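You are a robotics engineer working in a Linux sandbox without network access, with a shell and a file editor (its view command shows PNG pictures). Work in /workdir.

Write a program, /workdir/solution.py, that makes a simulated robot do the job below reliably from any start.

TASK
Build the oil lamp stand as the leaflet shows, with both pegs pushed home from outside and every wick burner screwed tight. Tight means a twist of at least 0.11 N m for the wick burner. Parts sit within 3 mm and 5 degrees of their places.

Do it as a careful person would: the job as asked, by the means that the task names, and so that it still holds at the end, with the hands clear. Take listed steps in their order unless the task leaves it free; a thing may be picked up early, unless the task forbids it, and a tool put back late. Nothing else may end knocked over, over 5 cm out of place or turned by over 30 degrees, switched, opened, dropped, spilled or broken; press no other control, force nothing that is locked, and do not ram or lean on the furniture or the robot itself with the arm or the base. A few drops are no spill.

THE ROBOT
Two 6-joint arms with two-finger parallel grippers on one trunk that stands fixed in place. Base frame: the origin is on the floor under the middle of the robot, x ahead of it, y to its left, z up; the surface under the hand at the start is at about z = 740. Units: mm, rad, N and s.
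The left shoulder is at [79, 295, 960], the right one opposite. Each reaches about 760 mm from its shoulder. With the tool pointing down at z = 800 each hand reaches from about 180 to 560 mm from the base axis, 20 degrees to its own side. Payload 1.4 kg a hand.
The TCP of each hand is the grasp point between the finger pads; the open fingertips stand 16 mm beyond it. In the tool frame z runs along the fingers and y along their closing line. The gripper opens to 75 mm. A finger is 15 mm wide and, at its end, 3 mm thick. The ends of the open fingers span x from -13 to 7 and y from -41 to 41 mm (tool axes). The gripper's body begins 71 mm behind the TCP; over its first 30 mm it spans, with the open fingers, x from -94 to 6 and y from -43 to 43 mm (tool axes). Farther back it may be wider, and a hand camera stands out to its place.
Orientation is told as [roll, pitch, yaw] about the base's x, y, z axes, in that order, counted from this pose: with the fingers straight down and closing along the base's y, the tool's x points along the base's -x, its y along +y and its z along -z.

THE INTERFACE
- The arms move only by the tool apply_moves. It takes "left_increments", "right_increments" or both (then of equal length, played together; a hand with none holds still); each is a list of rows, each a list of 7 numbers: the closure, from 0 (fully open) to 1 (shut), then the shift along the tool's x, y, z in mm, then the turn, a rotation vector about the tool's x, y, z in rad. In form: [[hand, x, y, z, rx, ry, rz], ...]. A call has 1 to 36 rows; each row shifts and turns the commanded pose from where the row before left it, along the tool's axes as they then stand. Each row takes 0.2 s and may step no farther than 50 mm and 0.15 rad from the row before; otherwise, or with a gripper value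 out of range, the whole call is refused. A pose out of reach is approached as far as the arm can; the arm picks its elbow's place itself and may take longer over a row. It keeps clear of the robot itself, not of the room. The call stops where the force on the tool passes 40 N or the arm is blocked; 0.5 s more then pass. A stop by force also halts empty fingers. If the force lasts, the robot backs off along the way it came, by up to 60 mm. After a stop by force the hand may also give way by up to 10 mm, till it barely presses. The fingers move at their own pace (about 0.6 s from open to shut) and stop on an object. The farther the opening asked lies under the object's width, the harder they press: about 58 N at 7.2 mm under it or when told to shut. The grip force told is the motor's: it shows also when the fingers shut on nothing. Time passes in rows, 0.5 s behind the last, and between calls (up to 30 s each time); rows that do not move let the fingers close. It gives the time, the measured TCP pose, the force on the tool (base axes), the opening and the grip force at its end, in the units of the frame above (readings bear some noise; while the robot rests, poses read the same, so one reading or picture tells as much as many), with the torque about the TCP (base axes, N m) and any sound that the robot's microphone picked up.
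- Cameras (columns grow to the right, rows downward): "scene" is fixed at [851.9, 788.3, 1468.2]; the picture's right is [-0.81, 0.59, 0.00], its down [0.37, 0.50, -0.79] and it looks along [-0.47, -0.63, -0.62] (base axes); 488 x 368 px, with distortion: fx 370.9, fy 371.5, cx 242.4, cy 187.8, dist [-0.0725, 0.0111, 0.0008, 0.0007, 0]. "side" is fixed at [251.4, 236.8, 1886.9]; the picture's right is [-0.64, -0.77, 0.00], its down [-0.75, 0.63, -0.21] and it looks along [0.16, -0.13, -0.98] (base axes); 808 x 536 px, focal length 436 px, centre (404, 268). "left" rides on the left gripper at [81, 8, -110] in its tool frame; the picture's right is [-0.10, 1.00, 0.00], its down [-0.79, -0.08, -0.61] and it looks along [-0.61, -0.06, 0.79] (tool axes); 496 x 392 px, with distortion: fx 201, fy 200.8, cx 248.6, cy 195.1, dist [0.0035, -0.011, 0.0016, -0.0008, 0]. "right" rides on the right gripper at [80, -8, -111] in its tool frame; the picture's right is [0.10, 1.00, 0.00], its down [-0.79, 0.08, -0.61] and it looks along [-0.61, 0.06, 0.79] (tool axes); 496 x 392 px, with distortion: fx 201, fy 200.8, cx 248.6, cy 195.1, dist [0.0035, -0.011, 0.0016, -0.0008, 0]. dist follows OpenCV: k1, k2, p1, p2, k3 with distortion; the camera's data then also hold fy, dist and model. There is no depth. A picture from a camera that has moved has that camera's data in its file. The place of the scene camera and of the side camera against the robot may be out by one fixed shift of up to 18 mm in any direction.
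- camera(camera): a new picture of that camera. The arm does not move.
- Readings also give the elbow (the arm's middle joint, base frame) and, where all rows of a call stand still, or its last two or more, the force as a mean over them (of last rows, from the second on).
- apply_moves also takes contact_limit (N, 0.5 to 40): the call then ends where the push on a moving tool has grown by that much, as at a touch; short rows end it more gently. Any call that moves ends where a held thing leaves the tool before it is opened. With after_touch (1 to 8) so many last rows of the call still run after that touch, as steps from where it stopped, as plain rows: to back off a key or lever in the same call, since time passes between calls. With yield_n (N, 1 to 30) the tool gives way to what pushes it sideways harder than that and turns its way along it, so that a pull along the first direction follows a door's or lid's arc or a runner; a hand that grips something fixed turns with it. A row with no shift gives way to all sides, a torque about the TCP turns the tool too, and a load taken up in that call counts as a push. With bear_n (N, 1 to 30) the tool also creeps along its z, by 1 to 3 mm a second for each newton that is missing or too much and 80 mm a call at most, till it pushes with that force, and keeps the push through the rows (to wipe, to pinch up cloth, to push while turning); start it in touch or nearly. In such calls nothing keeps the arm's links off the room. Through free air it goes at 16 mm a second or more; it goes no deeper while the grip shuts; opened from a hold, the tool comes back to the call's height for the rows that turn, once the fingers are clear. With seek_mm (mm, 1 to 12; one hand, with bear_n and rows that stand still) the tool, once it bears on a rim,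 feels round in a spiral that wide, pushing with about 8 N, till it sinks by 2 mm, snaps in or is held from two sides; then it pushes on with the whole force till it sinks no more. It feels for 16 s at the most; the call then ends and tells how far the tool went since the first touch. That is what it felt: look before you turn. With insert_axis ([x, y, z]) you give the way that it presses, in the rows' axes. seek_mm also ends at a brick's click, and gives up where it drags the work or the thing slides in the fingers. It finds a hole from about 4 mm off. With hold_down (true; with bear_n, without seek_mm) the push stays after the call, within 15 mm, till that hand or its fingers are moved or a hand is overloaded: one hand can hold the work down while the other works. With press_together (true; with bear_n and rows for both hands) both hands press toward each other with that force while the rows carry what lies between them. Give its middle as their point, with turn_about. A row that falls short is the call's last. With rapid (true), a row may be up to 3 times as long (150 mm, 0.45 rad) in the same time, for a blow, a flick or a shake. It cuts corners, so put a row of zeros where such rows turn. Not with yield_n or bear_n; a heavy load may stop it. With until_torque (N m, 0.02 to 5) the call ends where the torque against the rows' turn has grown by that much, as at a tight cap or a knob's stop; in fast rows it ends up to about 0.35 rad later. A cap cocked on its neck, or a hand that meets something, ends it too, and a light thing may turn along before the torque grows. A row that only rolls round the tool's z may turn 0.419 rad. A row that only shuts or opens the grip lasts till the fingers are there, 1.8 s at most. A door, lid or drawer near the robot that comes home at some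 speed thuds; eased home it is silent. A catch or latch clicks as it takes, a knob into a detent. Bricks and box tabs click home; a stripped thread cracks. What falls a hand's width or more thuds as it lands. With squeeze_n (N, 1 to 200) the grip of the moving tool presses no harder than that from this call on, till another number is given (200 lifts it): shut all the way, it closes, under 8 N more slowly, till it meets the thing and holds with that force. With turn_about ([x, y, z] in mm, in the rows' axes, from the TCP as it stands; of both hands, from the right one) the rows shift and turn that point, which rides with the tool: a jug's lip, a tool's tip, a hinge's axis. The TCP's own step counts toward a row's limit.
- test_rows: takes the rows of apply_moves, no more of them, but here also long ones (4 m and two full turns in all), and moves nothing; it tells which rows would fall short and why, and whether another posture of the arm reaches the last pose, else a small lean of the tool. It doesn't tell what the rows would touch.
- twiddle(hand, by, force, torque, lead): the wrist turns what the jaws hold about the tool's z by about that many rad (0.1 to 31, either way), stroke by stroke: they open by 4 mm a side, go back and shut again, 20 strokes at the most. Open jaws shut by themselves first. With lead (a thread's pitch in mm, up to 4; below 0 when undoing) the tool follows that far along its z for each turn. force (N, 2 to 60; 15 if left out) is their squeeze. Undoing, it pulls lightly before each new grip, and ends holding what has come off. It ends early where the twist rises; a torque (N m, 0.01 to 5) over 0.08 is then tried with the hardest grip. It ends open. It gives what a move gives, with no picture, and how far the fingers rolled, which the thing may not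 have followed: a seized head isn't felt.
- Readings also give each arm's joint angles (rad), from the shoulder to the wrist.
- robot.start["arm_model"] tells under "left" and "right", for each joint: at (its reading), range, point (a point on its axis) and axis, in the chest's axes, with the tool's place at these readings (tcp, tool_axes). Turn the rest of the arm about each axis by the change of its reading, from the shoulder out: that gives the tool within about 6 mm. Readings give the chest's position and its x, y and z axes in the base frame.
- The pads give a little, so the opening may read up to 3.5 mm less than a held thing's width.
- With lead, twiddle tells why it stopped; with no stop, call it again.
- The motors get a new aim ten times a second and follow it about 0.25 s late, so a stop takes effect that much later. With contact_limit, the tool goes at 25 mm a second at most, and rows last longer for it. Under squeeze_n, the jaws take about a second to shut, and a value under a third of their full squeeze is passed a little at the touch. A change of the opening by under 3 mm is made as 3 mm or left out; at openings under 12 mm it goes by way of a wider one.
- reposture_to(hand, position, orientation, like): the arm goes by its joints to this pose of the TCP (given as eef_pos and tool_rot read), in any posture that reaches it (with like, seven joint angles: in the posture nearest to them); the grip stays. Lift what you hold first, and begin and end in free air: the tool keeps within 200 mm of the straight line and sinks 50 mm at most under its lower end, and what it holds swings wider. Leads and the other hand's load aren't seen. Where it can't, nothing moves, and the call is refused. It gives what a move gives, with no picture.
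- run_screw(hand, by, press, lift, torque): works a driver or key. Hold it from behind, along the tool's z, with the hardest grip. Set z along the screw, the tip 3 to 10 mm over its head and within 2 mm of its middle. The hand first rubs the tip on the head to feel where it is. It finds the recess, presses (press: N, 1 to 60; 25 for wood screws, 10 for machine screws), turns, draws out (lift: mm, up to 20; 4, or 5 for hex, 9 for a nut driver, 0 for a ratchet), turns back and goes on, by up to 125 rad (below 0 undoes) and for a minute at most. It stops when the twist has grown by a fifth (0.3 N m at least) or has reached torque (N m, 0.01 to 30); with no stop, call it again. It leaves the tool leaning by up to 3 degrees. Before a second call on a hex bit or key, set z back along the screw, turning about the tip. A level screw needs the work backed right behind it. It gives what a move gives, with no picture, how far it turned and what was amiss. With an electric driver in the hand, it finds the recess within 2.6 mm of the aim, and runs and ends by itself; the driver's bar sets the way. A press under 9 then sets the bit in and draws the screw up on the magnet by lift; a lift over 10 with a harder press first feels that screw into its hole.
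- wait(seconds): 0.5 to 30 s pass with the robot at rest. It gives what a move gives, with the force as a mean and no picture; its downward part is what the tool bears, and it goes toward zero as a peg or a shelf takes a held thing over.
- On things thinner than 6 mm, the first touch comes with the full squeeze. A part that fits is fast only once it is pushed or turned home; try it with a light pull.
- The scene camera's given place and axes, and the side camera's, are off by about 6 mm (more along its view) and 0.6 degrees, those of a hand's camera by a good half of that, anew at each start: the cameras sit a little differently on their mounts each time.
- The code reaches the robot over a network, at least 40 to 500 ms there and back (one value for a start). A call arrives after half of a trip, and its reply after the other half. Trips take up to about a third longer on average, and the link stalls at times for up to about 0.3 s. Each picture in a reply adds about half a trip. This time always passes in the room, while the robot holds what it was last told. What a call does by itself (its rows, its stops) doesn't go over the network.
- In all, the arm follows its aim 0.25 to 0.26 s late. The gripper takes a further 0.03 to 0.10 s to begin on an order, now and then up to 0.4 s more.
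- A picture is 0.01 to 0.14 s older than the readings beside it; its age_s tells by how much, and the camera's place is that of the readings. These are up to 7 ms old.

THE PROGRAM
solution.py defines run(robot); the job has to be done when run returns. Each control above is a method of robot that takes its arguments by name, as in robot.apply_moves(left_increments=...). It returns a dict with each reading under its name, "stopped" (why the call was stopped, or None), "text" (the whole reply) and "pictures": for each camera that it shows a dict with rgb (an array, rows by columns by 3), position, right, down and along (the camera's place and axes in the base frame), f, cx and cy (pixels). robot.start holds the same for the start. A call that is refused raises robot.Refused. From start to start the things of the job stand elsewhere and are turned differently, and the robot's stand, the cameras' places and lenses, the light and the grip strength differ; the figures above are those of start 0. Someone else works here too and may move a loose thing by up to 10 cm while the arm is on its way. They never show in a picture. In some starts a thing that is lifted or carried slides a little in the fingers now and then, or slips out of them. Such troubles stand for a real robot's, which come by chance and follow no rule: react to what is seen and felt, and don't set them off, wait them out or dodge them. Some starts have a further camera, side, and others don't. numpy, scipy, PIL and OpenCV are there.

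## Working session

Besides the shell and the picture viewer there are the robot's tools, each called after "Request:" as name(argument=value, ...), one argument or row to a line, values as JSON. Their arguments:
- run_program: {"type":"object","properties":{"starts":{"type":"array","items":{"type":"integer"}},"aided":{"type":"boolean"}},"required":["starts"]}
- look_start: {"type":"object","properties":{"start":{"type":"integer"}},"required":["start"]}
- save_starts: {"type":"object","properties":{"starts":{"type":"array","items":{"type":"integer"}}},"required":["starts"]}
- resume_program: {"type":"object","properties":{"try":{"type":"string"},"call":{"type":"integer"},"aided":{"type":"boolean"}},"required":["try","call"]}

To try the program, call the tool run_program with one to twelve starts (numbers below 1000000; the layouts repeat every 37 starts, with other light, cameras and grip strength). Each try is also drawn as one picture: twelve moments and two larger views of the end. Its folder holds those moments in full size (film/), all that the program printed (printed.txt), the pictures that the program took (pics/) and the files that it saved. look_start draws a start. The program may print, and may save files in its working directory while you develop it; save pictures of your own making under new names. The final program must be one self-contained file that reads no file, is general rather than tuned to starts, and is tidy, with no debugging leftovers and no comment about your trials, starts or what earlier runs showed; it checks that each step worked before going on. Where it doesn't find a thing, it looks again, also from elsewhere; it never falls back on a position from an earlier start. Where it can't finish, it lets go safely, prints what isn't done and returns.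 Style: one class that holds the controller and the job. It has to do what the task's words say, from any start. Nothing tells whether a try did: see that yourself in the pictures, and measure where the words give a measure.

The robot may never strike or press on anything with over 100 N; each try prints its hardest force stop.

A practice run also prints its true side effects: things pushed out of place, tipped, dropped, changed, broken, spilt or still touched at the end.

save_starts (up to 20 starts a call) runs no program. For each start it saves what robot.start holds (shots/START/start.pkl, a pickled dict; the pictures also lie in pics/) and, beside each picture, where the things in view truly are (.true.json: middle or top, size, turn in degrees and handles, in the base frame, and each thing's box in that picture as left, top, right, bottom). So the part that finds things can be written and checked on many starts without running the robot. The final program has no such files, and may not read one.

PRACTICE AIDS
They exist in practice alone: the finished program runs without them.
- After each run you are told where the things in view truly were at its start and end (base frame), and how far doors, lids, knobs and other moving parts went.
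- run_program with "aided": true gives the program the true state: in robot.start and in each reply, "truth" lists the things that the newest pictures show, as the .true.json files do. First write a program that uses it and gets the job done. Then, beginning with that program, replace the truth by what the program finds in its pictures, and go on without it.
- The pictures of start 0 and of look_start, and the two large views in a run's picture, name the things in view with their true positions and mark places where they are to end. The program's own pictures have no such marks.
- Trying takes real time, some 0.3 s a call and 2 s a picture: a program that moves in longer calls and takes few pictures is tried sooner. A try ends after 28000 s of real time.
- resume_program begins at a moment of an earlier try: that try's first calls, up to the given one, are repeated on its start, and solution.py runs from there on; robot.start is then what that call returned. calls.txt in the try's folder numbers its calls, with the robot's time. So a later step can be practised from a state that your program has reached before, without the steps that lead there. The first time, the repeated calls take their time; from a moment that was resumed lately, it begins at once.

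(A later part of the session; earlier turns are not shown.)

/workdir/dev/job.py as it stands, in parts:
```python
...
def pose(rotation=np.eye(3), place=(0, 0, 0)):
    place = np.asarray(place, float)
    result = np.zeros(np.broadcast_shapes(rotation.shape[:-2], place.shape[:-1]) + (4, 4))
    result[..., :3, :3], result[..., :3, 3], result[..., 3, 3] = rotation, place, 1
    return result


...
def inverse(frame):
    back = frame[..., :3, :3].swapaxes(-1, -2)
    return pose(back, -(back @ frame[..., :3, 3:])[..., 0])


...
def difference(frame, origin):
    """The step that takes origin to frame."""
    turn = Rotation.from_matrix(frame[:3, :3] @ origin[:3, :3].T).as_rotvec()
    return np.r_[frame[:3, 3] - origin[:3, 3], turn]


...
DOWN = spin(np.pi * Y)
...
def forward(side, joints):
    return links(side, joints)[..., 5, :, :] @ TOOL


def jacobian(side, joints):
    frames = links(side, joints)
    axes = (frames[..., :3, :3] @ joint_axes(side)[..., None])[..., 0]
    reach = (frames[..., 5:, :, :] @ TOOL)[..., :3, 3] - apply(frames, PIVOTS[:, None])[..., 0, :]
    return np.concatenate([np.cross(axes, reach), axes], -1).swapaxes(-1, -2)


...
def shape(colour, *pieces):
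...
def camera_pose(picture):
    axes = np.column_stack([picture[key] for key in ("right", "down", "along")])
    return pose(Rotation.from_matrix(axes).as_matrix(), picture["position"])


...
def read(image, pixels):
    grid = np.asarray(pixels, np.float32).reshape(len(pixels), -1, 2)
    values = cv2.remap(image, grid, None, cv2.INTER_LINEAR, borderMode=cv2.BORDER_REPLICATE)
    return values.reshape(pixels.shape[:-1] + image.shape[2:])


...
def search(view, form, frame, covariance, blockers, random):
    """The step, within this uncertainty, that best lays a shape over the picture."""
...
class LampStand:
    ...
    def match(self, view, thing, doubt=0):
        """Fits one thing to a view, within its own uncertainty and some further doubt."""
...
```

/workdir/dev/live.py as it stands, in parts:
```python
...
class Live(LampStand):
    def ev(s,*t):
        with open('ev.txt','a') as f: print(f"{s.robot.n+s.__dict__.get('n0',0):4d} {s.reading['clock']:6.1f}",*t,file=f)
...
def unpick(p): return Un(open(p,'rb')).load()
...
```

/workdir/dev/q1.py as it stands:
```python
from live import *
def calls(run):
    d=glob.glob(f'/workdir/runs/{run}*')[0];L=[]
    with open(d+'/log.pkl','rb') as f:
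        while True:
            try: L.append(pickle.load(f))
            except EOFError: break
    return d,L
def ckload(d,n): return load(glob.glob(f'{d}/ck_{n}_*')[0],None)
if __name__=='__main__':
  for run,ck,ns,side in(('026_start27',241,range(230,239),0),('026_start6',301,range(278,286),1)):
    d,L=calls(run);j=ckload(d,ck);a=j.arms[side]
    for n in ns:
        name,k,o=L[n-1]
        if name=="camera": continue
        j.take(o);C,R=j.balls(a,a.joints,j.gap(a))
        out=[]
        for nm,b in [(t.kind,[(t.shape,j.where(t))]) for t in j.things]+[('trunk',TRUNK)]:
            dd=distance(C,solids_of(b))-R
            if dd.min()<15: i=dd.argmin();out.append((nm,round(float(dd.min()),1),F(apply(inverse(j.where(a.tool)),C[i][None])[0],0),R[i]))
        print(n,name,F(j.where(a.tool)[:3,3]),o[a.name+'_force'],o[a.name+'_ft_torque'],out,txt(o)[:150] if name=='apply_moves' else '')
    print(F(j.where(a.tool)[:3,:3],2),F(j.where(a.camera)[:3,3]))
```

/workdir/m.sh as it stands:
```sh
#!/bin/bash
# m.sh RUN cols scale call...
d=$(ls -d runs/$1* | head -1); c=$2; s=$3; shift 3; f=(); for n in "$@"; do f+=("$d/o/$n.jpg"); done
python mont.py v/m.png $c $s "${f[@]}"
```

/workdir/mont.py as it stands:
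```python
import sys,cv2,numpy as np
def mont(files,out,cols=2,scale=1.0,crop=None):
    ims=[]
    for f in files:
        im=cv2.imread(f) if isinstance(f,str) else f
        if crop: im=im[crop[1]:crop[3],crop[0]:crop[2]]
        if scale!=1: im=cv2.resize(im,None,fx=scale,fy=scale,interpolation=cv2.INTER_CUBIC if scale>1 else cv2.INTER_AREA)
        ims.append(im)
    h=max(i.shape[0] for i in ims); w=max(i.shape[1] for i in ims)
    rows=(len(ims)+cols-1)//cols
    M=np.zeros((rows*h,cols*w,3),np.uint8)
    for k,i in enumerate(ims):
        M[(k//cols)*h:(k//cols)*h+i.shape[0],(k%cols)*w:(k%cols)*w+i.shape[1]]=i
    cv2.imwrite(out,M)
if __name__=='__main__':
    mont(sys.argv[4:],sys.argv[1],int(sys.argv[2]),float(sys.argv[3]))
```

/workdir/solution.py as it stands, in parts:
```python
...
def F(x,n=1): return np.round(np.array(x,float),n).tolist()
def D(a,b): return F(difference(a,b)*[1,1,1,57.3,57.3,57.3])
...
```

```bash
cd /workdir && cat > dev/w3.py <<'E'
from q1 import *
import re
def P(o,s): return pose(Rotation.from_euler('xyz',o[s+'_tool_rot']).as_matrix(),o[s+'_eef_pos'])@DOWN
rows=[]
for run in sorted(glob.glob('runs/03[345]*')):
    d,L=calls(run[5:]);cur=None
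    E=open(d+'/ev.txt').read().split('\n')
    if 'resumed' in E[0]: continue
    for l in E:
        m=re.match(r'\s*(\d+)\s+[\d.]+ MOVE (\w+)\[.*\] (\w+) -> (\w+)',l)
        if m: cur=dict(run=run[9:],kind=m[2],side=m[3],to=m[4],taps=[],n=int(m[1]),pick=None);rows.append(cur)
        m=re.match(r'\s*(\d+)\s+[\d.]+   shut',l)
        if m and cur and cur['pick'] is None: cur['pick']=L[int(m[1])-1][2][cur['side']+'_joint angles'][3]
        m=re.match(r'\s*(\d+)\s+[\d.]+   tap rim',l)
        if m and cur: cur['taps'].append(L[int(m[1])-1][2][cur['side']+'_joint angles'][3]);cur['end']=int(m[1])
for r in sorted([r for r in rows if r['taps']],key=lambda r:r['taps'][0])[:32]: print(r['run'],r['kind'],r['side'],r['taps'],'calls',r['end']-r['n'],'pick',r['pick'])
print(np.round(sorted([r['pick'] for r in rows if r['pick']])[:40],2))
for lo,hi in((0,.7),(.7,.9),(.9,1.1),(1.1,1.4),(1.4,3)):
    R=[r for r in rows if r['taps'] and lo<r['taps'][0]<=hi];print(lo,hi,len(R),np.mean([len(r['taps']) for r in R]),np.median([r['end']-r['n'] for r in R]))
E
./py dev/w3.py
```

```text
start174 post left [0.524] calls 37 pick 0.459
start100 post left [0.614] calls 38 pick 0.496
start137 post left [0.616, 0.688] calls 62 pick 0.501
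start147 yellow left [0.62, 0.632] calls 33 pick 2.339
start81 green right [0.656] calls 38 pick 1.571
start115 finial right [0.733, 0.738] calls 32 pick 1.169
start114 finial right [0.747, 0.75, 0.768, 0.754, 0.763, 0.749, 0.775, 0.785, 0.777, 0.766, 0.773, 0.787] calls 224 pick 1.501
start15 post left [0.754, 0.785] calls 61 pick 1.374
start165 chimney right [0.771] calls 28 pick 2.192
start132 finial right [0.792] calls 26 pick 1.902
start105 burner right [0.801] calls 38 pick 2.496
start105 post right [0.805, 0.822] calls 37 pick 1.695
start92 finial right [0.806, 0.792, 0.824, 0.845] calls 107 pick 2.798
start170 post left [0.81, 0.834] calls 55 pick 1.389
start92 peg right [0.815] calls 32 pick 2.016
start115 burner left [0.827] calls 21 pick 1.82
start81 post left [0.829] calls 29 pick 1.356
start133 post left [0.848] calls 32 pick 1.384
start115 green left [0.852] calls 27 pick 2.442
start147 peg left [0.855] calls 21 pick 1.888
start121 chimney right [0.86] calls 32 pick 1.182
start105 yellow right [0.862] calls 34 pick 1.799
start161 chimney left [0.864] calls 34 pick 1.243
start105 peg right [0.866] calls 27 pick 2.224
start161 burner left [0.866] calls 28 pick 2.742
start105 green left [0.876] calls 40 pick 1.396
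start81 burner right [0.881] calls 33 pick 1.791
start92 green right [0.883] calls 33 pick 2.59
start136 green left [0.894, 0.939] calls 57 pick 2.138
start162 finial right [0.904, 0.89] calls 47 pick 2.009
start119 finial right [0.915] calls 35 pick 1.897
start121 chimney right [0.915] calls 37 pick 2.368
[0.46 0.5  0.5  0.62 0.75 0.78 0.79 0.79 0.8  0.81 0.81 0.81 0.82 0.82 0.83 0.83 0.85 0.87 0.87 0.87 0.87 0.88 0.88 0.88 0.88 0.88 0.89 0.89 0.9  0.9  0.91 0.91 0.91 0.92 0.92 0.92 0.92 0.92 0.92
 0.92]
0 0.7 5 1.4 38.0
0.7 0.9 24 1.7916666666666667 32.5
0.9 1.1 79 1.3164556962025316 31.0
1.1 1.4 145 1.1793103448275861 28.0
1.4 3 238 1.2773109243697478 28.0
```

```bash
cd /workdir && awk '$1>=905 && $1<=1200' runs/035_start170/ev.txt | grep -v " CK \|  relax" | cut -c1-260 | head -150
```

```text
 906 2234.4 SETBACK Setback the hand does not get to the burner advance>carry_out>pick>approach
 906 2234.4 RECOVER
 909 2240.3   missing []
 909 2240.3 MOVE burner[219.0, 272.0, 740.0] left -> seat [407.0, 146.0, 873.0] w 30 tilt 0 0
 911 2248.3   look l check>sight 6/0  
 913 2252.2   look l check>sight 2/0  
 916 2257.0   look l check>sight 2/0  
 920 2265.2   shut [28.9] [30]
 921 2265.2   look l carry_out>pick 2/0   load burner sup0.69 n64 col0.61 w0.65 step[-0.3, -1.2, 0.2, 0.1, 0.0, -0.0]
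 923 2268.2   look l pick>check_load 2/0   load burner sup0.82 n65 col0.53 w0.73 step[-0.1, -0.2, 0.2, -0.1, 0.0, -0.0]
 925 2276.6   look l align>check_load 15/0   load burner sup0.83 n64 col0.51 w0.75 step[-0.2, 0.1, 0.1, -0.0, 0.0, 0.0]
 930 2283.4   look l align>check_load 15/0   load burner sup0.84 n63 col0.59 w0.76 step[-0.0, -0.0, 0.1, -0.0, -0.0, -0.0]
 935 2289.8   look l align>check_load 15/0   load burner sup0.83 n63 col0.61 w0.75 step[-0.0, -0.0, 0.1, -0.0, -0.0, 0.0]
 939 2297.0   tap rim 9.7 [-0.0, -0.3, 13.0] [1.3, 2.6, 7.0, 0.4, -0.3, 0.0] up 0
 940 2297.0   look l enter>check_load 14/1 ['burner:0.14/0.20/0.18/b0.2']  load burner sup0.14 n64 col0.20 w0.18 step[0.0, -0.0, 0.2, -0.0, -0.1, 0.0]
 941 2299.5   sink 3.2 0 [1.7, 3.3, 7.3, 0.4, -0.4, 0.0] [2.1, 2.4, 7.3, 0.3, -0.2, 0.0] [1.8, -1.1, 6.1]
 946 2307.2   look l release>sight 16/0  
 948 2313.9   look l confirm>peek 1/0  
 951 2322.2   look l confirm>peek 11/0  
 953 2327.5   look l confirm>peek 10/0  
 953 2327.5   confirm burner [0.9, 3.3, 7.4, -0.3, -0.5, 0.0] [0.7, 3.4, 7.9, -2.0, -0.9, 0.0]
 953 2327.5 SETBACK Setback the burner does not sit right advance>carry_out>insert>confirm
 953 2327.5 RECOVER
 957 2334.5   missing []
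 957 2334.5 MOVE burner[404.0, 147.0, 875.0] left -> seat [407.0, 146.0, 873.0] w 30 tilt 12 10
 959 2341.1   look l check>sight 15/0  
 961 2344.5   look l check>sight 13/1 ['burner:0.50/0.54/0.47/b0.1'] 
 961 2344.5 SETBACK Setback the burner is not where it was advance>carry_out>pick>approach>check
 961 2344.5 RECOVER
 966 2355.4   look l hunt>peek 13/1 ['peg:0.50/0.96/0.19/b0.0'] 
 968 2360.3   look l hunt>peek 9/0  
 970 2364.7   look l hunt>peek 8/0  
 972 2372.3   look l hunt>peek 2/0  
 974 2380.9   look l hunt>peek 8/0  
 976 2387.8   LOSE burner[404.0, 147.0, 874.0] weed
 976 2387.8   look l hunt>peek 8/1  
 978 2394.5   look l hunt>peek 5/1 ['green:0.40/0.29/0.43/b0.0'] 
 980 2398.6   look l hunt>peek 7/1 ['burner:0.25/0.70/0.30/b0.0'] 
 983 2409.4   look l hunt>peek 10/0  
 985 2415.8   look l hunt>peek 2/0  
 987 2424.6   look l hunt>peek 5/0  
 989 2432.4   look l hunt>peek 0/0  
 989 2432.4   missing ['burner']
 989 2432.4 MOVE burner[213.0, -146.0, 740.0] right -> seat [407.0, -105.0, 873.0] w 30 tilt 10 10
 992 2445.1   look r check>sight 8/0  
 994 2448.5   look r check>sight 7/1 ['peg:0.48/0.96/0.27/b0.0'] 
 996 2451.9   look r check>sight 6/0  
 999 2458.1   shut [28.9] [30]
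1000 2458.1   look r carry_out>pick 4/0   load burner sup0.70 n65 col0.35 w0.64 step[1.1, 1.1, 0.7, -0.1, 0.0, -0.0]
1002 2460.7   look r pick>check_load 6/0   load burner sup0.66 n64 col0.27 w0.67 step[0.0, 0.1, 0.1, -0.1, -0.0, -0.0]
1004 2468.1   look r align>check_load 12/0   load burner sup0.73 n64 col0.46 w0.62 step[-0.0, 0.1, 0.1, 0.0, -0.1, 0.0]
1006 2470.7   look r align>check_load 12/0   load burner sup0.74 n64 col0.29 w0.61 step[0.0, -0.0, 0.0, -0.0, -0.1, -0.0]
1007 2473.6   tap rim 9.7 [-0.2, 0.2, 13.6] [0.0, -1.1, 5.4, -0.2, -0.0, 0.0] up 0
1008 2473.6   look r enter>check_load 12/0   load burner sup0.69 n64 col0.23 w0.59 step[-0.0, 0.0, 0.1, 0.0, -0.0, 0.0]
1009 2475.8   sink 3.2 0 [-0.0, -0.4, 5.5, -0.2, -0.1, 0.0] [0.3, -0.9, 5.5, -0.4, -0.1, 0.0] [2.7, 0.7, 4.0]
1013 2482.9   look r release>sight 12/0  
1013 2482.9   confirm burner [-0.2, -0.9, 5.5, -0.6, -0.1, 0.0] [-0.1, -0.4, 6.2, -0.0, -0.1, 0.0]
1013 2482.9 RECOVER
1016 2491.8   look r hunt>peek 7/1 ['green:0.60/0.28/0.54/b0.0'] 
1018 2495.9   look r hunt>peek 6/1 ['green:0.53/0.28/0.49/b0.0'] 
1020 2503.8   look r hunt>peek 11/0  
1023 2512.4   look l hunt>peek 6/1 ['peg:0.49/1.00/0.37/b0.0'] 
1025 2516.9   look l hunt>peek 5/1 ['green:0.40/0.25/0.41/b0.0'] 
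1028 2527.5   look r hunt>peek 9/0  
1030 2531.9   look r hunt>peek 6/1 ['peg:0.35/0.81/0.38/b0.0'] 
1032 2540.0   look r hunt>peek 9/0  
1035 2553.1   look l hunt>peek 0/0  
1037 2560.8   look l hunt>peek 8/2 ['green:0.53/0.01/0.47/b0.0', 'finial:0.72/0.37/0.71/b0.1'] 
1039 2570.0   look l hunt>peek 3/0  
1041 2575.0   look l hunt>peek 7/0  
1041 2575.0   missing ['burner']
1041 2575.0 SCREW burner[407.0, -105.0, 873.0]
1041 2575.0   grip right tilt 0 [7.85, 5.5]
1044 2588.4   look r screw>sight 9/0  
1046 2592.3   look r screw>sight 8/0  
1050 2604.3   stroke h6.71 f11 tw0.06 turned0.0 beyond0.0 F[[3.0, 1.4, 12.4]] d[[[-0.5, 0.1, -0.1], [0.9, -0.0, -1.0]]]
1053 2612.4   look r screw>sight 8/0  
1059 2627.3   stroke h5.91 f18 tw0.05 turned2.4 beyond0.0 F[[2.5, 1.1, 15.7]] d[[[-0.4, -0.0, -0.0], [1.8, 0.4, -1.7]]]
1062 2635.4   look r screw>sight 8/0  
1068 2650.2   stroke h5.64 f18 tw0.07 turned4.7 beyond0.0 F[[1.7, 1.0, 14.7]] d[[[-0.3, -0.0, 0.1], [1.1, 0.1, -0.8]]]
1071 2658.3   look r screw>sight 8/0  
1075 2670.2   stroke h4.73 f18 tw0.08 turned7.1 beyond0.0 F[[1.3, 2.1, 15.2]] d[[[-0.1, 0.0, 0.1], [1.1, 0.6, -1.7]]]
1078 2678.4   look r screw>sight 8/0  
1084 2693.0   stroke h3.60 f18 tw0.06 turned9.4 beyond0.0 F[[2.0, 0.6, 15.6]] d[[[-0.0, 0.0, 0.1], [1.9, -2.3, -0.6]]]
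1087 2701.4   look r screw>sight 8/0  
1091 2713.5   stroke h2.66 f18 tw0.05 turned11.8 beyond0.0 F[[2.5, 1.1, 14.6]] d[[[-0.1, 0.0, 0.1], [1.6, -1.6, -1.8]]]
1094 2721.7   look r screw>sight 8/0  
1098 2733.6   stroke h1.85 f18 tw0.07 turned14.1 beyond0.0 F[[2.4, -0.2, 14.8]] d[[[-0.1, -0.0, -0.1], [2.1, -1.5, -0.7]]]
1101 2741.7   look r screw>sight 8/0  
1105 2753.9   stroke h0.94 f18 tw0.12 turned16.5 beyond0.0 F[[1.4, 0.0, 15.9]] d[[[-0.1, -0.0, -0.0], [0.1, -2.4, -1.1]]]
1108 2762.0   look r screw>sight 8/0  
1112 2773.9   stroke h0.12 f26 tw0.12 turned18.8 beyond0.0 F[[0.9, 0.4, 21.7]] d[[[-0.0, 0.0, 0.1], [0.7, -2.1, -2.6]]]
1115 2781.9   look r screw>sight 8/0  
1118 2792.7   stroke h0.02 f26 tw0.17 turned21.1 beyond2.3 F[[0.4, 0.7, 21.7]] d[[[-0.1, -0.0, 0.1], [-0.3, -2.6, -2.8]]]
1121 2800.8   look r screw>sight 8/0  
1125 2812.7   stroke h-0.02 f26 tw0.18 turned23.5 beyond4.7 F[[1.7, -0.9, 22.3]] d[[[-0.0, 0.0, -0.0], [2.4, -2.2, -2.0]]]
1128 2820.8   look r screw>sight 8/0  
1134 2835.5   stroke h-0.03 f26 tw0.2 turned25.8 beyond7.0 F[[1.4, 1.0, 21.2]] d[[[-0.1, -0.0, -0.0], [1.3, -1.8, -3.6]]]
1137 2843.6   look r screw>sight 8/0  
1143 2858.4   stroke h0.01 f26 tw0.15 turned28.1 beyond9.4 F[[2.5, 0.5, 21.4]] d[[[0.0, 0.0, 0.0], [2.1, -0.8, -2.0]]]
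1145 2863.3 RECOVER
1147 2869.8   look r hunt>peek 7/1 ['green:0.31/0.00/0.29/b0.0'] 
1149 2873.7   look r hunt>peek 7/0  
1153 2888.2   look l hunt>peek 0/0  
1155 2896.3   look l hunt>peek 11/1 ['green:0.27/0.07/0.23/b0.0'] 
1157 2900.3   look l hunt>peek 7/2 ['peg:0.49/0.97/0.27/b0.0', 'green:0.36/0.05/0.31/b0.1'] 
1159 2905.9   look l hunt>peek 5/0  
1161 2912.3   LOSE chimney[531.0, 186.0, 740.0] weed
1161 2912.3   look l hunt>peek 10/2 ['green:0.20/0.00/0.16/b0.0'] 
1163 2919.3   look l hunt>peek 8/1 ['green:0.49/0.00/0.54/b0.0'] 
1165 2927.9   look l hunt>peek 7/3 ['peg:0.32/0.99/0.34/b0.0', 'burner:0.47/0.61/0.54/b0.0', 'green:0.30/0.00/0.31/b0.2'] 
1167 2933.3   look l hunt>peek 1/0  
1170 2939.9   look l hunt>peek 3/0  
1172 2947.4   look l hunt>peek 7/0  
1172 2947.4   missing ['burner']
1172 2947.4 SETBACK Setback the burner is not found advance
1172 2947.4 RECOVER
1177 2957.2   look l hunt>peek 7/1 ['green:0.18/0.00/0.21/b0.2'] 
1179 2962.8   look l hunt>peek 9/0  
1182 2973.6   look r hunt>peek 9/0  
1185 2984.1   look l hunt>peek 2/0  
1187 2989.6   look l hunt>peek 3/1 ['green:0.16/0.00/0.15/b0.1'] 
1190 3002.4   look r hunt>peek 1/0  
1193 3014.0   look l hunt>peek 2/0  
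1195 3018.0   look l hunt>peek 4/2 ['peg:0.39/0.97/0.39/b0.0', 'green:0.24/0.00/0.28/b0.1'] 
1197 3023.0   look l hunt>peek 1/0  
1200 3032.2   look l hunt>peek 13/0  
```

```bash
cd /workdir && ./m.sh 035_start170 3 0.55 935 940 946 1004 1013 1016 1018 1020 1025 1037 1044 1147
```

```text
(no output)
```

View /workdir/v/m.png

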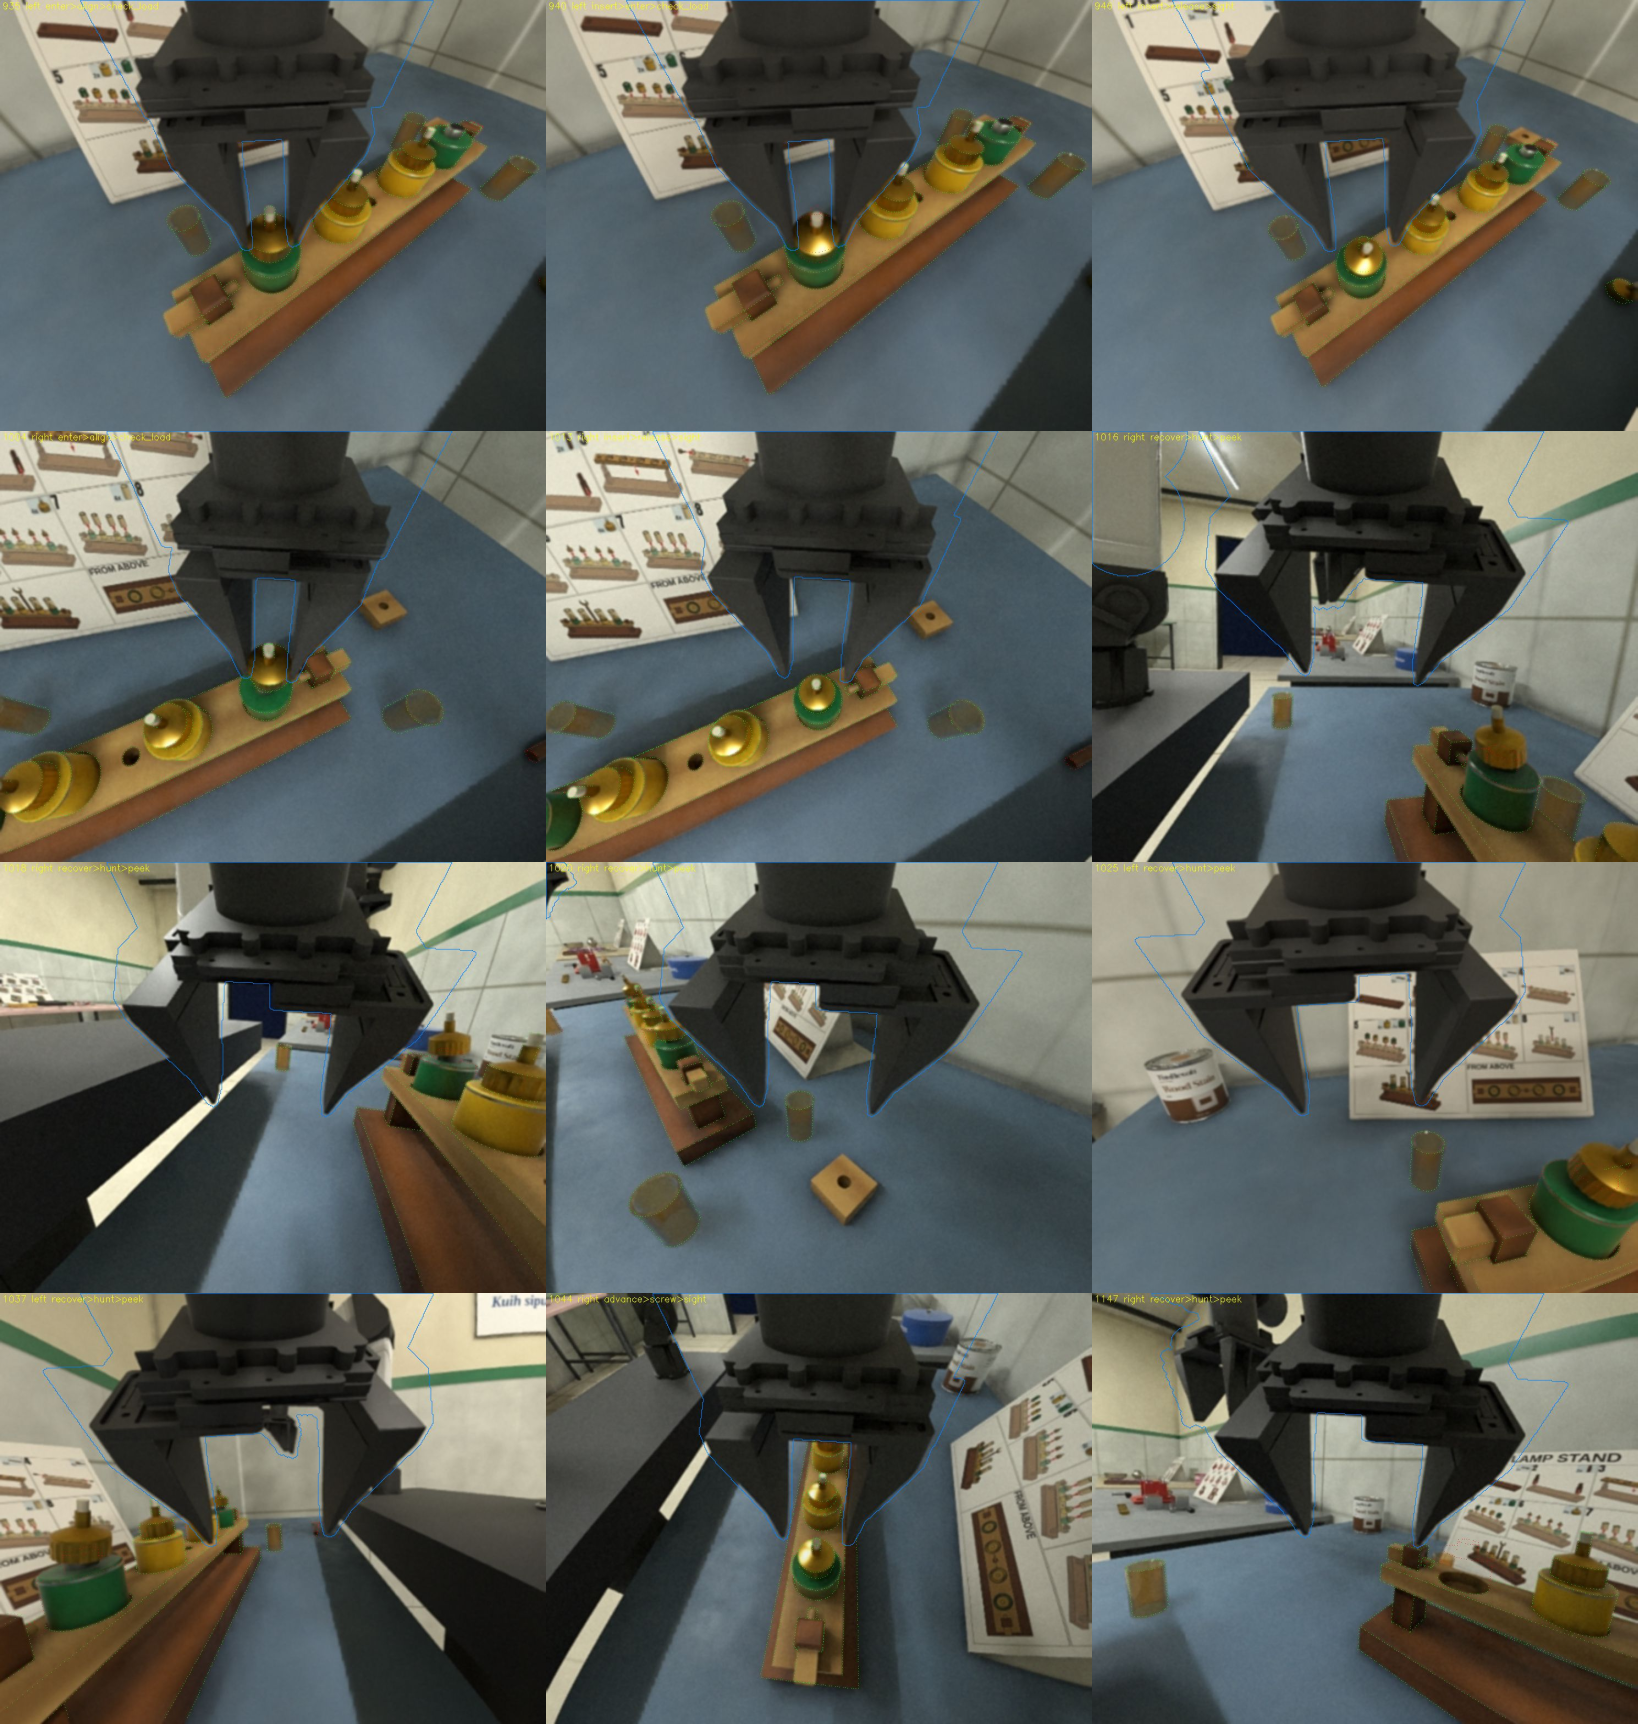

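```bash
cd /workdir && cat > dev/w4.py <<'E'
import re,glob,numpy as np,collections
T=[]
for run in sorted(glob.glob('runs/03[345]*')):
    E=open(run+'/ev.txt').read().split('\n');prev=None;kind=None
    for i,l in enumerate(E):
        m=re.search(r'load (\w+) sup([\d.]+) n(\d+)',l)
        t=re.search(r'tap rim ([\d.]+) (\[.*?\]) (\[.*?\])',l)
        if t:
            rest=E[i+1:i+60];nx=next((re.search(r'load (\w+) (?:sup([\d.]+) n(\d+)|unseen)',x) for x in rest if 'enter>check_load' in x),None)
            out=next((x for x in rest if re.search('tap rim|confirm |SETBACK',x)),'')
            k=rest.index(out) if out else 0
            ok='tap' if 'tap rim' in out else 'bad' if 'SETBACK' in out or 'SETBACK' in ''.join(rest[k+1:k+2]) else 'ok'
            if nx and nx[2]: T.append((run[14:],l.split()[0],nx[1],prev,float(nx[2]),int(nx[3]),eval(t[3]),ok,any(' sink' in x and not re.search(r'sink (26|13.7|16|18|34) ',x) for x in rest[:k])))
        if m: prev=float(m[2])
print(len(T))
for t in T:
    if t[4]<0.5 or t[3]-t[4]>0.22: print(*t)
print('burners')
for t in T:
    if t[2]=='burner' and (t[7]!='ok' or t[6][2]>6.2 or np.hypot(*t[6][:2])>1.8): print(*t)
B=np.array([[np.hypot(*t[6][:2]),t[6][2]] for t in T if t[2]=='burner' and t[7]=='ok']);print(len(B),np.percentile(B,[1,50,90,99,100],axis=0).round(1).T)
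E
./py dev/w4.py
```

```text
628
81 252 peg 0.67 0.39 27 [-0.0, 0.6, 17.4, 0.0, -0.1, 0.3] ok True
81 1148 chimney 0.56 0.48 70 [-0.7, 0.3, 5.5, 0.1, 0.1, -0.0] ok True
96 265 peg 0.72 0.3 27 [-0.3, 1.8, 17.1, 0.2, 0.1, -0.3] ok True
111 211 peg 0.56 0.38 28 [-0.8, 0.1, 17.3, 0.1, 0.0, -0.1] ok True
111 353 green 0.58 0.43 67 [-0.9, 0.3, 6.5, 0.0, 0.0, -0.0] ok True
111 1188 chimney 0.64 0.48 64 [3.7, -2.2, 11.3, -0.2, -0.4, 0.0] tap False
114 59 post 0.37 0.22 45 [-0.0, -0.1, 17.0, 0.1, 0.0, 0.0] ok True
114 188 peg 0.62 0.31 26 [-0.0, 0.4, 17.0, -0.1, -0.2, 0.2] ok True
115 373 green 0.67 0.47 75 [0.6, -0.1, 7.0, 0.2, -0.0, 0.0] ok True
121 67 post 0.68 0.46 45 [0.2, -0.0, 15.4, -0.0, 0.0, 0.0] ok True
132 314 green 0.75 0.48 71 [-0.2, 1.1, 6.5, 0.0, -0.0, 0.0] ok True
136 68 post 0.54 0.43 44 [0.8, -0.1, 16.3, -0.2, 0.1, 0.1] ok True
136 221 peg 0.74 0.47 27 [-0.7, -0.6, 18.1, -0.2, -0.1, -0.3] ok True
136 282 green 0.62 0.46 103 [-0.9, -2.2, 11.3, -0.6, -0.0, 0.0] tap False
136 310 green 0.53 0.33 72 [-1.0, 0.6, 9.5, -0.3, 0.1, 0.0] ok True
137 266 peg 0.54 0.44 25 [0.4, 0.3, 18.1, 0.0, 0.3, 0.1] ok True
147 1235 finial 0.69 0.4 79 [1.5, 0.8, 9.6, 0.0, -0.1, 0.1] ok True
159 212 peg 0.86 0.55 30 [0.5, 0.3, 25.2, -0.8, 1.6, -0.1] tap False
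159 226 peg 0.82 0.3 25 [0.6, 0.7, 16.3, -0.3, -0.1, -0.0] ok True
160 206 peg 0.67 0.4 28 [-0.8, 0.7, 24.0, -0.3, 1.1, -0.3] tap False
160 225 peg 0.79 0.28 24 [-0.2, 0.9, 19.1, 0.0, 0.2, -0.3] ok True
161 62 post 0.63 0.49 55 [1.6, 1.2, 22.3, 0.2, -0.2, 0.0] tap False
161 231 peg 0.75 0.41 26 [-1.3, 2.2, 26.2, -0.7, -1.1, 0.5] ok True
161 1230 finial 0.79 0.56 61 [-0.7, 1.1, 12.5, -0.2, -0.1, -0.0] ok True
164 245 peg 0.76 0.52 34 [-0.2, -0.2, 15.2, 0.1, 0.1, -0.2] ok True
164 391 yellow 0.81 0.55 71 [-1.1, 0.2, 5.8, 0.0, 0.1, -0.0] ok True
164 982 burner 0.57 0.49 55 [0.7, -0.2, 5.7, 0.0, -0.0, 0.0] ok True
165 102 post 0.87 0.62 43 [0.8, -0.4, 16.5, 0.1, -0.1, 0.1] ok True
167 216 peg 0.68 0.46 26 [-0.6, 1.3, 17.2, 0.0, 0.0, 0.2] ok True
170 308 peg 0.63 0.47 31 [-0.5, -0.5, 17.9, -0.4, 0.1, -0.1] ok True
170 419 peg 0.84 0.37 24 [-0.6, -0.7, 16.9, 0.0, -0.1, 0.1] ok True
170 939 burner 0.83 0.14 64 [1.3, 2.6, 7.0, 0.4, -0.3, 0.0] bad True
174 141 post 0.75 0.46 119 [2.6, -0.3, 20.0, -0.2, -1.1, -0.6] bad False
183 216 peg 0.59 0.4 28 [-0.7, -2.4, 24.7, -0.6, -1.5, -0.5] ok True
burners
105 860 burner 0.81 0.78 69 [0.2, -1.9, 9.7, -0.3, -0.2, 0.0] tap False
105 867 burner 0.8 0.77 69 [1.5, 1.1, 5.7, -0.1, -0.1, 0.0] ok True
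81 906 burner 0.8 0.76 67 [-1.6, 1.3, 6.9, 0.3, 0.2, -0.0] ok True
89 1008 burner 0.81 0.81 67 [1.5, -2.2, 9.7, -0.4, -0.4, 0.0] tap False
92 826 burner 0.75 0.66 70 [1.3, 1.5, 5.4, 0.3, -0.2, 0.0] ok True
96 672 burner 0.77 0.85 66 [1.0, 1.3, 6.4, -0.0, -0.2, 0.0] ok True
111 651 burner 0.76 0.78 66 [1.9, 0.9, 5.5, 0.1, -0.0, 0.0] ok True
114 680 burner 0.76 0.71 69 [1.0, -0.1, 7.7, -0.1, -0.1, 0.0] ok True
115 483 burner 0.78 0.75 67 [-0.3, 0.2, 6.3, 0.0, 0.0, -0.0] ok True
115 758 burner 0.7 0.63 67 [-0.4, -0.2, 8.5, -0.2, 0.0, 0.0] tap False
115 882 burner 0.81 0.74 71 [1.0, 1.2, 6.6, 0.1, -0.1, 0.0] ok True
116 554 burner 0.8 0.77 69 [0.1, -0.8, 6.6, -0.1, -0.0, 0.0] ok True
119 465 burner 0.82 0.85 66 [0.8, 0.6, 6.8, -0.0, -0.2, 0.0] ok True
119 611 burner 0.81 0.78 67 [-1.0, 0.5, 8.5, 0.0, 0.1, -0.0] tap False
119 628 burner 0.78 0.72 67 [-0.9, 0.4, 8.4, -0.2, 0.0, 0.0] tap False
119 635 burner 0.76 0.79 67 [-0.8, 0.2, 8.6, -0.2, 0.0, 0.0] tap False
119 646 burner 0.79 0.71 68 [-0.2, 0.1, 7.3, -0.3, 0.0, 0.0] ok True
132 555 burner 0.72 0.75 71 [-1.2, -0.7, 8.2, -0.2, 0.2, 0.0] tap False
132 709 burner 0.69 0.58 69 [-0.0, 1.1, 8.6, -0.3, 0.2, 0.0] tap False
132 719 burner 0.63 0.59 69 [-0.5, 1.5, 8.5, -0.1, 0.1, 0.0] ok True
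132 842 burner 0.86 0.81 70 [-0.4, -1.0, 7.9, -0.2, -0.1, 0.0] ok True
136 448 burner 0.78 0.83 65 [0.2, 1.1, 7.9, 0.2, -0.0, 0.0] tap False
136 816 burner 0.72 0.64 67 [-0.1, -0.5, 7.4, -0.1, 0.2, 0.0] tap False
147 504 burner 0.83 0.73 65 [2.3, 0.3, 6.7, 0.0, -0.2, 0.0] ok True
147 645 burner 0.81 0.75 68 [0.8, 0.6, 7.3, -0.1, -0.0, 0.0] ok True
147 780 burner 0.76 0.86 68 [0.7, 0.8, 6.3, 0.2, -0.1, 0.0] ok True
160 948 burner 0.83 0.73 62 [2.2, -0.9, 5.8, -0.2, 0.0, 0.0] ok True
161 782 burner 0.82 0.69 68 [-0.7, -0.2, 8.5, 0.0, 0.1, -0.0] tap False
161 912 burner 0.83 0.82 70 [1.1, -2.0, 6.6, -0.0, 0.0, 0.0] ok True
165 648 burner 0.81 0.81 67 [-0.7, -0.4, 6.9, -0.1, 0.0, 0.0] ok True
165 793 burner 0.68 0.67 53 [-2.2, 0.4, 4.9, -0.1, -0.0, 0.0] ok True
167 572 burner 0.81 0.8 69 [1.2, 2.2, 8.8, 0.2, 0.1, -0.0] tap False
167 587 burner 0.82 0.79 68 [1.1, 2.1, 9.1, 0.3, 0.1, -0.0] tap False
170 939 burner 0.83 0.14 64 [1.3, 2.6, 7.0, 0.4, -0.3, 0.0] bad True
111 [[0.  0.8 1.6 2.3 2.4]
 [4.2 5.6 6.6 7.9 8.5]]
```

```bash
cd /workdir && cat > dev/w5.py <<'E'
import re,glob,numpy as np,collections
for run in sorted(glob.glob('runs/03[345]*')):
    C=collections.defaultdict(list)
    for l in open(run+'/ev.txt'):
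        if '  look' in l:
            for k,s,c,w,b in re.findall(r"'(\w+):([\d.]+)/([\d.]+)/([\d.]+)/b([\d.]+)'",l):
                if float(s)<0.35 and float(c)<0.15: C[k].append(int(l.split()[0]))
    print(run[5:],{k:v[:8] for k,v in C.items()})
E
./py dev/w5.py
```

```text
033_start100 {}
033_start101 {}
033_start105 {}
033_start81 {}
033_start82 {}
033_start89 {}
033_start92 {'green': [497]}
033_start96 {}
034_start111 {}
034_start114 {}
034_start115 {}
034_start116 {}
034_start119 {}
034_start121 {}
034_start132 {}
034_start133 {}
034_start136 {}
034_start137 {'yellow': [41]}
034_start147 {}
034_start15 {}
035_start149 {}
035_start157 {}
035_start159 {}
035_start160 {}
035_start161 {}
035_start162 {}
035_start164 {'chimney': [1233]}
035_start165 {}
035_start167 {}
035_start170 {'green': [270, 1147, 1155, 1161, 1165, 1177, 1187, 1195]}
035_start174 {}
035_start183 {}
```

```bash
cd /workdir && cp -r src /tmp/src035 && cat ed.py && cat > dev/w6.py <<'E'
from q1 import *
def P(o,s): return pose(Rotation.from_euler('xyz',o[s+'_tool_rot']).as_matrix(),o[s+'_eef_pos'])@DOWN
def refined(side,joints,doubt,tool,N):
    slopes=jacobian(side,joints)/N[:,None]
    return joints+np.linalg.solve(slopes.T@slopes+np.eye(6)/doubt**2,slopes.T@(difference(tool,forward(side,joints))/N))
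mad=lambda R:F(1.48*np.median(abs(R-np.median(R,0)),0)*[1,1,1,1e3,1e3,1e3],2)
for run in ['035_start149','035_start161','035_start174','035_start183']:
    d,L=calls(run);j=unpick(sorted(glob.glob(d+'/ck_*'))[0])
    for a in j['arms']:
        s=a.name;last=None;R={}
        for n,k,o in L:
            if n=='camera':
                if k['camera']==s and last:
                    c=camera_pose(o['pictures'][s])@inverse(a.mount);q=np.delete(last[s+'_joint angles'],2)
                    for nm,t in(('pose',P(last,s)),('told',forward(a.side,q)),('f.4',forward(a.side,refined(a.side,q,4e-4,P(last,s),np.r_[[.12]*3,[9e-4]*3]))),('f1',forward(a.side,refined(a.side,q,1e-3,P(last,s),np.r_[[.12]*3,[9e-4]*3])))):
                        R.setdefault(nm,[]).append(difference(inverse(t)@c,np.eye(4)))
            elif s+'_eef_pos' in o: last=o
        print(run,s,{k:mad(np.array(v)) for k,v in R.items()})
E
./py dev/w6.py
```

```text
def ed(name,*pairs):
    import glob
    p=glob.glob(f'/workdir/src/{name}*.py')[0];s=open(p).read()
    for a,b in zip(pairs[::2],pairs[1::2]):
        if isinstance(a,tuple): i=s.index(a[0]);k=s.index(a[1],i+1);s=s[:i]+b+s[k:]
        else:
            assert s.count(a)==1,(s.count(a),a);s=s.replace(a,b)
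    open(p,'w').write(s)
035_start149 left {'pose': [0.3, 0.61, 0.2, 0.76, 0.86, 0.9], 'told': [0.38, 0.68, 0.3, 0.98, 1.06, 1.13], 'f.4': [0.26, 0.65, 0.19, 0.7, 0.61, 0.85], 'f1': [0.28, 0.61, 0.18, 0.64, 0.59, 0.77]}
035_start149 right {'pose': [0.17, 0.18, 0.19, 0.74, 0.8, 0.86], 'told': [0.36, 0.35, 0.24, 0.79, 1.17, 1.01], 'f.4': [0.2, 0.15, 0.19, 0.57, 0.52, 0.66], 'f1': [0.18, 0.14, 0.18, 0.61, 0.42, 0.63]}
035_start161 left {'pose': [0.38, 0.68, 0.18, 2.46, 1.35, 0.88], 'told': [0.46, 0.68, 0.3, 2.31, 1.34, 1.23], 'f.4': [0.38, 0.67, 0.18, 2.55, 1.08, 1.01], 'f1': [0.38, 0.69, 0.17, 2.79, 1.04, 0.82]}
035_start161 right {'pose': [0.16, 0.25, 0.22, 1.16, 2.05, 0.82], 'told': [0.3, 0.3, 0.33, 1.14, 2.1, 0.9], 'f.4': [0.17, 0.23, 0.22, 1.03, 1.92, 0.79], 'f1': [0.15, 0.23, 0.22, 0.95, 1.93, 0.78]}
035_start174 left {'pose': [0.38, 0.38, 0.58, 1.46, 1.07, 1.23], 'told': [0.61, 0.5, 0.68, 1.32, 1.34, 2.24], 'f.4': [0.31, 0.31, 0.66, 1.1, 0.69, 1.31], 'f1': [0.34, 0.33, 0.62, 1.12, 0.59, 1.19]}
035_start174 right {'pose': [0.24, 0.24, 0.1, 2.05, 0.84, 1.32], 'told': [0.36, 0.3, 0.26, 1.65, 1.07, 1.22], 'f.4': [0.2, 0.24, 0.16, 1.88, 0.51, 1.44], 'f1': [0.21, 0.26, 0.09, 1.94, 0.19, 1.32]}
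035_start183 left {'pose': [0.4, 0.46, 0.23, 0.92, 1.33, 0.96], 'told': [0.45, 0.59, 0.32, 1.06, 1.29, 1.09], 'f.4': [0.38, 0.48, 0.27, 0.82, 0.98, 0.8], 'f1': [0.39, 0.46, 0.24, 0.79, 1.04, 0.77]}
035_start183 right {'pose': [0.31, 0.23, 0.13, 1.02, 0.93, 0.75], 'told': [0.35, 0.29, 0.31, 1.03, 1.29, 1.01], 'f.4': [0.3, 0.21, 0.15, 0.78, 0.92, 0.7], 'f1': [0.31, 0.24, 0.13, 0.75, 0.8, 0.69]}
```

```bash
cd /workdir && cat > dev/w7.py <<'E'
from q1 import *
def P(o,s): return pose(Rotation.from_euler('xyz',o[s+'_tool_rot']).as_matrix(),o[s+'_eef_pos'])@DOWN
def refined(side,joints,doubt,tool,N):
    slopes=jacobian(side,joints)/N[:,None]
    return joints+np.linalg.solve(slopes.T@slopes+np.eye(6)/doubt**2,slopes.T@(difference(tool,forward(side,joints))/N))
for run in ['035_start149','035_start161','035_start170','035_start165']:
    d,L=calls(run);j=unpick(sorted(glob.glob(d+'/ck_*'))[0])
    for a in j['arms']:
        s=a.name;last=None;Q=[];D=[];M=[];T=[];prev=None;RT=[]
        for n,k,o in L:
            if n=='camera':
                if k['camera']==s and last:
                    c=camera_pose(o['pictures'][s])@inverse(a.mount);q=np.delete(last[s+'_joint angles'],2)
                    q1=refined(a.side,q,1e-3,P(last,s),np.r_[[.12]*3,[9e-4]*3]);t=forward(a.side,q1)
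                    Q.append(refined(a.side,q1,5e-3,c,np.r_[[.12]*3,[5e-4]*3])-q1);M.append(np.sign(q-prev));D.append(difference(c,t));RT.append(t[:3,:3])
            elif s+'_eef_pos' in o:
                if last and np.abs(np.subtract(o[s+'_joint angles'],last[s+'_joint angles'])).max()>0.003: prev=np.delete(last[s+'_joint angles'],2)
                last=o
                if prev is None: prev=np.delete(last[s+'_joint angles'],2)
        Q=np.array(Q)*1e3;M=np.array(M);D=np.array(D)*[1,1,1,1e3,1e3,1e3];RT=np.array(RT)
        print(run,s,'dq sd',F(Q.std(0)),'creep',F((Q*M).mean(0),2))
        for nm,y in(('pos',D[:,:3]),('rot',D[:,3:])):
            for lab,A in(('tool',RT),('tool+base',np.concatenate([RT,np.tile(np.eye(3),(len(RT),1,1))],2))):
                x=np.linalg.lstsq(A.reshape(-1,A.shape[2]),y.ravel(),rcond=None)[0];print('   ',nm,lab,F(x),'res',F((y-A@x).std(0),2))
E
./py dev/w7.py
```

```text
035_start149 left dq sd [1.4, 1.5, 1.9, 1.4, 0.8, 1.8] creep [-0.3, 0.17, 0.05, 0.45, 0.18, 0.87]
    pos tool [0.2, 0.1, 0.0] res [0.32, 0.33, 0.25]
    pos tool+base [0.8, 0.2, 0.8, 0.7, -0.3, 0.9] res [0.16, 0.15, 0.22]
    rot tool [-0.5, -0.1, -0.9] res [0.65, 0.67, 1.01]
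    rot tool+base [-0.7, -0.3, -2.1, -0.0, 0.2, -1.3] res [0.61, 0.64, 1.0]
035_start149 right dq sd [0.6, 1.1, 1.5, 1.1, 0.7, 1.0] creep [0.17, 0.18, 0.17, 0.0, 0.12, 0.01]
    pos tool [-0.3, 0.3, -0.2] res [0.22, 0.18, 0.26]
    pos tool+base [-0.4, 0.2, -0.2, -0.2, 0.1, -0.1] res [0.2, 0.16, 0.25]
    rot tool [-0.1, 0.1, 0.7] res [0.64, 0.85, 0.86]
    rot tool+base [-0.3, -0.1, -0.7, -0.2, 0.3, -1.4] res [0.58, 0.79, 0.86]
035_start161 left dq sd [1.3, 3.0, 4.6, 1.9, 1.6, 1.5] creep [0.1, -0.65, -1.13, -1.1, 0.12, 0.15]
    pos tool [-0.4, -0.7, -0.2] res [0.35, 0.35, 0.19]
    pos tool+base [-0.6, -0.9, 0.9, -0.6, 0.7, 1.0] res [0.14, 0.14, 0.19]
    rot tool [-0.2, -0.2, -0.1] res [1.28, 0.71, 0.56]
    rot tool+base [-0.5, -1.8, -0.5, 0.7, 2.7, -0.5] res [0.41, 0.46, 0.56]
035_start161 right dq sd [0.8, 1.2, 2.0, 2.5, 2.2, 1.1] creep [-0.21, -0.09, 0.04, 0.21, 1.23, 0.52]
    pos tool [-0.0, 0.0, -0.1] res [0.19, 0.17, 0.21]
    pos tool+base [-0.2, 0.0, -0.0, -0.1, -0.2, 0.1] res [0.17, 0.16, 0.21]
    rot tool [-1.7, -2.9, 0.5] res [1.22, 0.75, 0.72]
    rot tool+base [-0.1, -3.8, -0.4, 0.6, 2.6, -0.5] res [0.45, 0.45, 0.58]
035_start170 left dq sd [1.4, 3.3, 4.8, 2.1, 0.9, 1.4] creep [0.08, 0.34, 0.69, 0.12, -0.02, 0.28]
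    pos tool [-0.0, -0.4, 0.2] res [0.54, 0.36, 0.2]
    pos tool+base [0.2, -1.0, 1.5, 0.0, 1.0, 1.3] res [0.21, 0.17, 0.19]
    rot tool [-1.2, -0.0, -1.2] res [0.66, 0.87, 0.96]
    rot tool+base [-1.0, 0.3, -1.6, 0.3, -0.7, -0.3] res [0.59, 0.85, 0.95]
035_start170 right dq sd [0.5, 1.2, 1.9, 1.4, 0.8, 0.9] creep [-0.01, -0.14, 0.1, 0.58, -0.05, 0.4]
    pos tool [0.2, -0.0, 0.0] res [0.21, 0.2, 0.2]
    pos tool+base [0.1, 0.1, 0.1, 0.1, -0.3, 0.0] res [0.17, 0.17, 0.19]
    rot tool [1.2, -0.3, -0.1] res [0.66, 0.63, 0.9]
    rot tool+base [1.0, 0.2, -0.0, 0.4, -0.7, -0.0] res [0.58, 0.6, 0.9]
035_start165 left dq sd [2.0, 2.4, 3.5, 1.6, 0.9, 2.3] creep [-0.18, 1.08, 1.25, 0.46, 0.03, 0.67]
    pos tool [0.1, -0.5, 0.1] res [0.38, 0.49, 0.3]
    pos tool+base [0.8, -0.7, 1.3, 0.8, 0.4, 1.3] res [0.2, 0.17, 0.24]
    rot tool [-0.0, 0.6, -0.4] res [0.82, 0.85, 1.07]
    rot tool+base [0.2, 0.1, -1.5, 0.4, 0.9, -1.2] res [0.7, 0.8, 1.04]
035_start165 right dq sd [0.6, 1.1, 1.4, 1.4, 0.9, 1.0] creep [0.09, 0.19, 0.03, 0.38, 0.18, 0.16]
    pos tool [0.0, 0.1, 0.2] res [0.24, 0.25, 0.25]
    pos tool+base [-0.2, 0.0, 0.3, -0.3, -0.1, 0.0] res [0.24, 0.2, 0.25]
    rot tool [0.4, 0.2, -0.5] res [0.87, 0.94, 0.98]
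    rot tool+base [0.4, -0.1, -2.2, 0.6, 0.9, -1.7] res [0.75, 0.85, 0.93]
```

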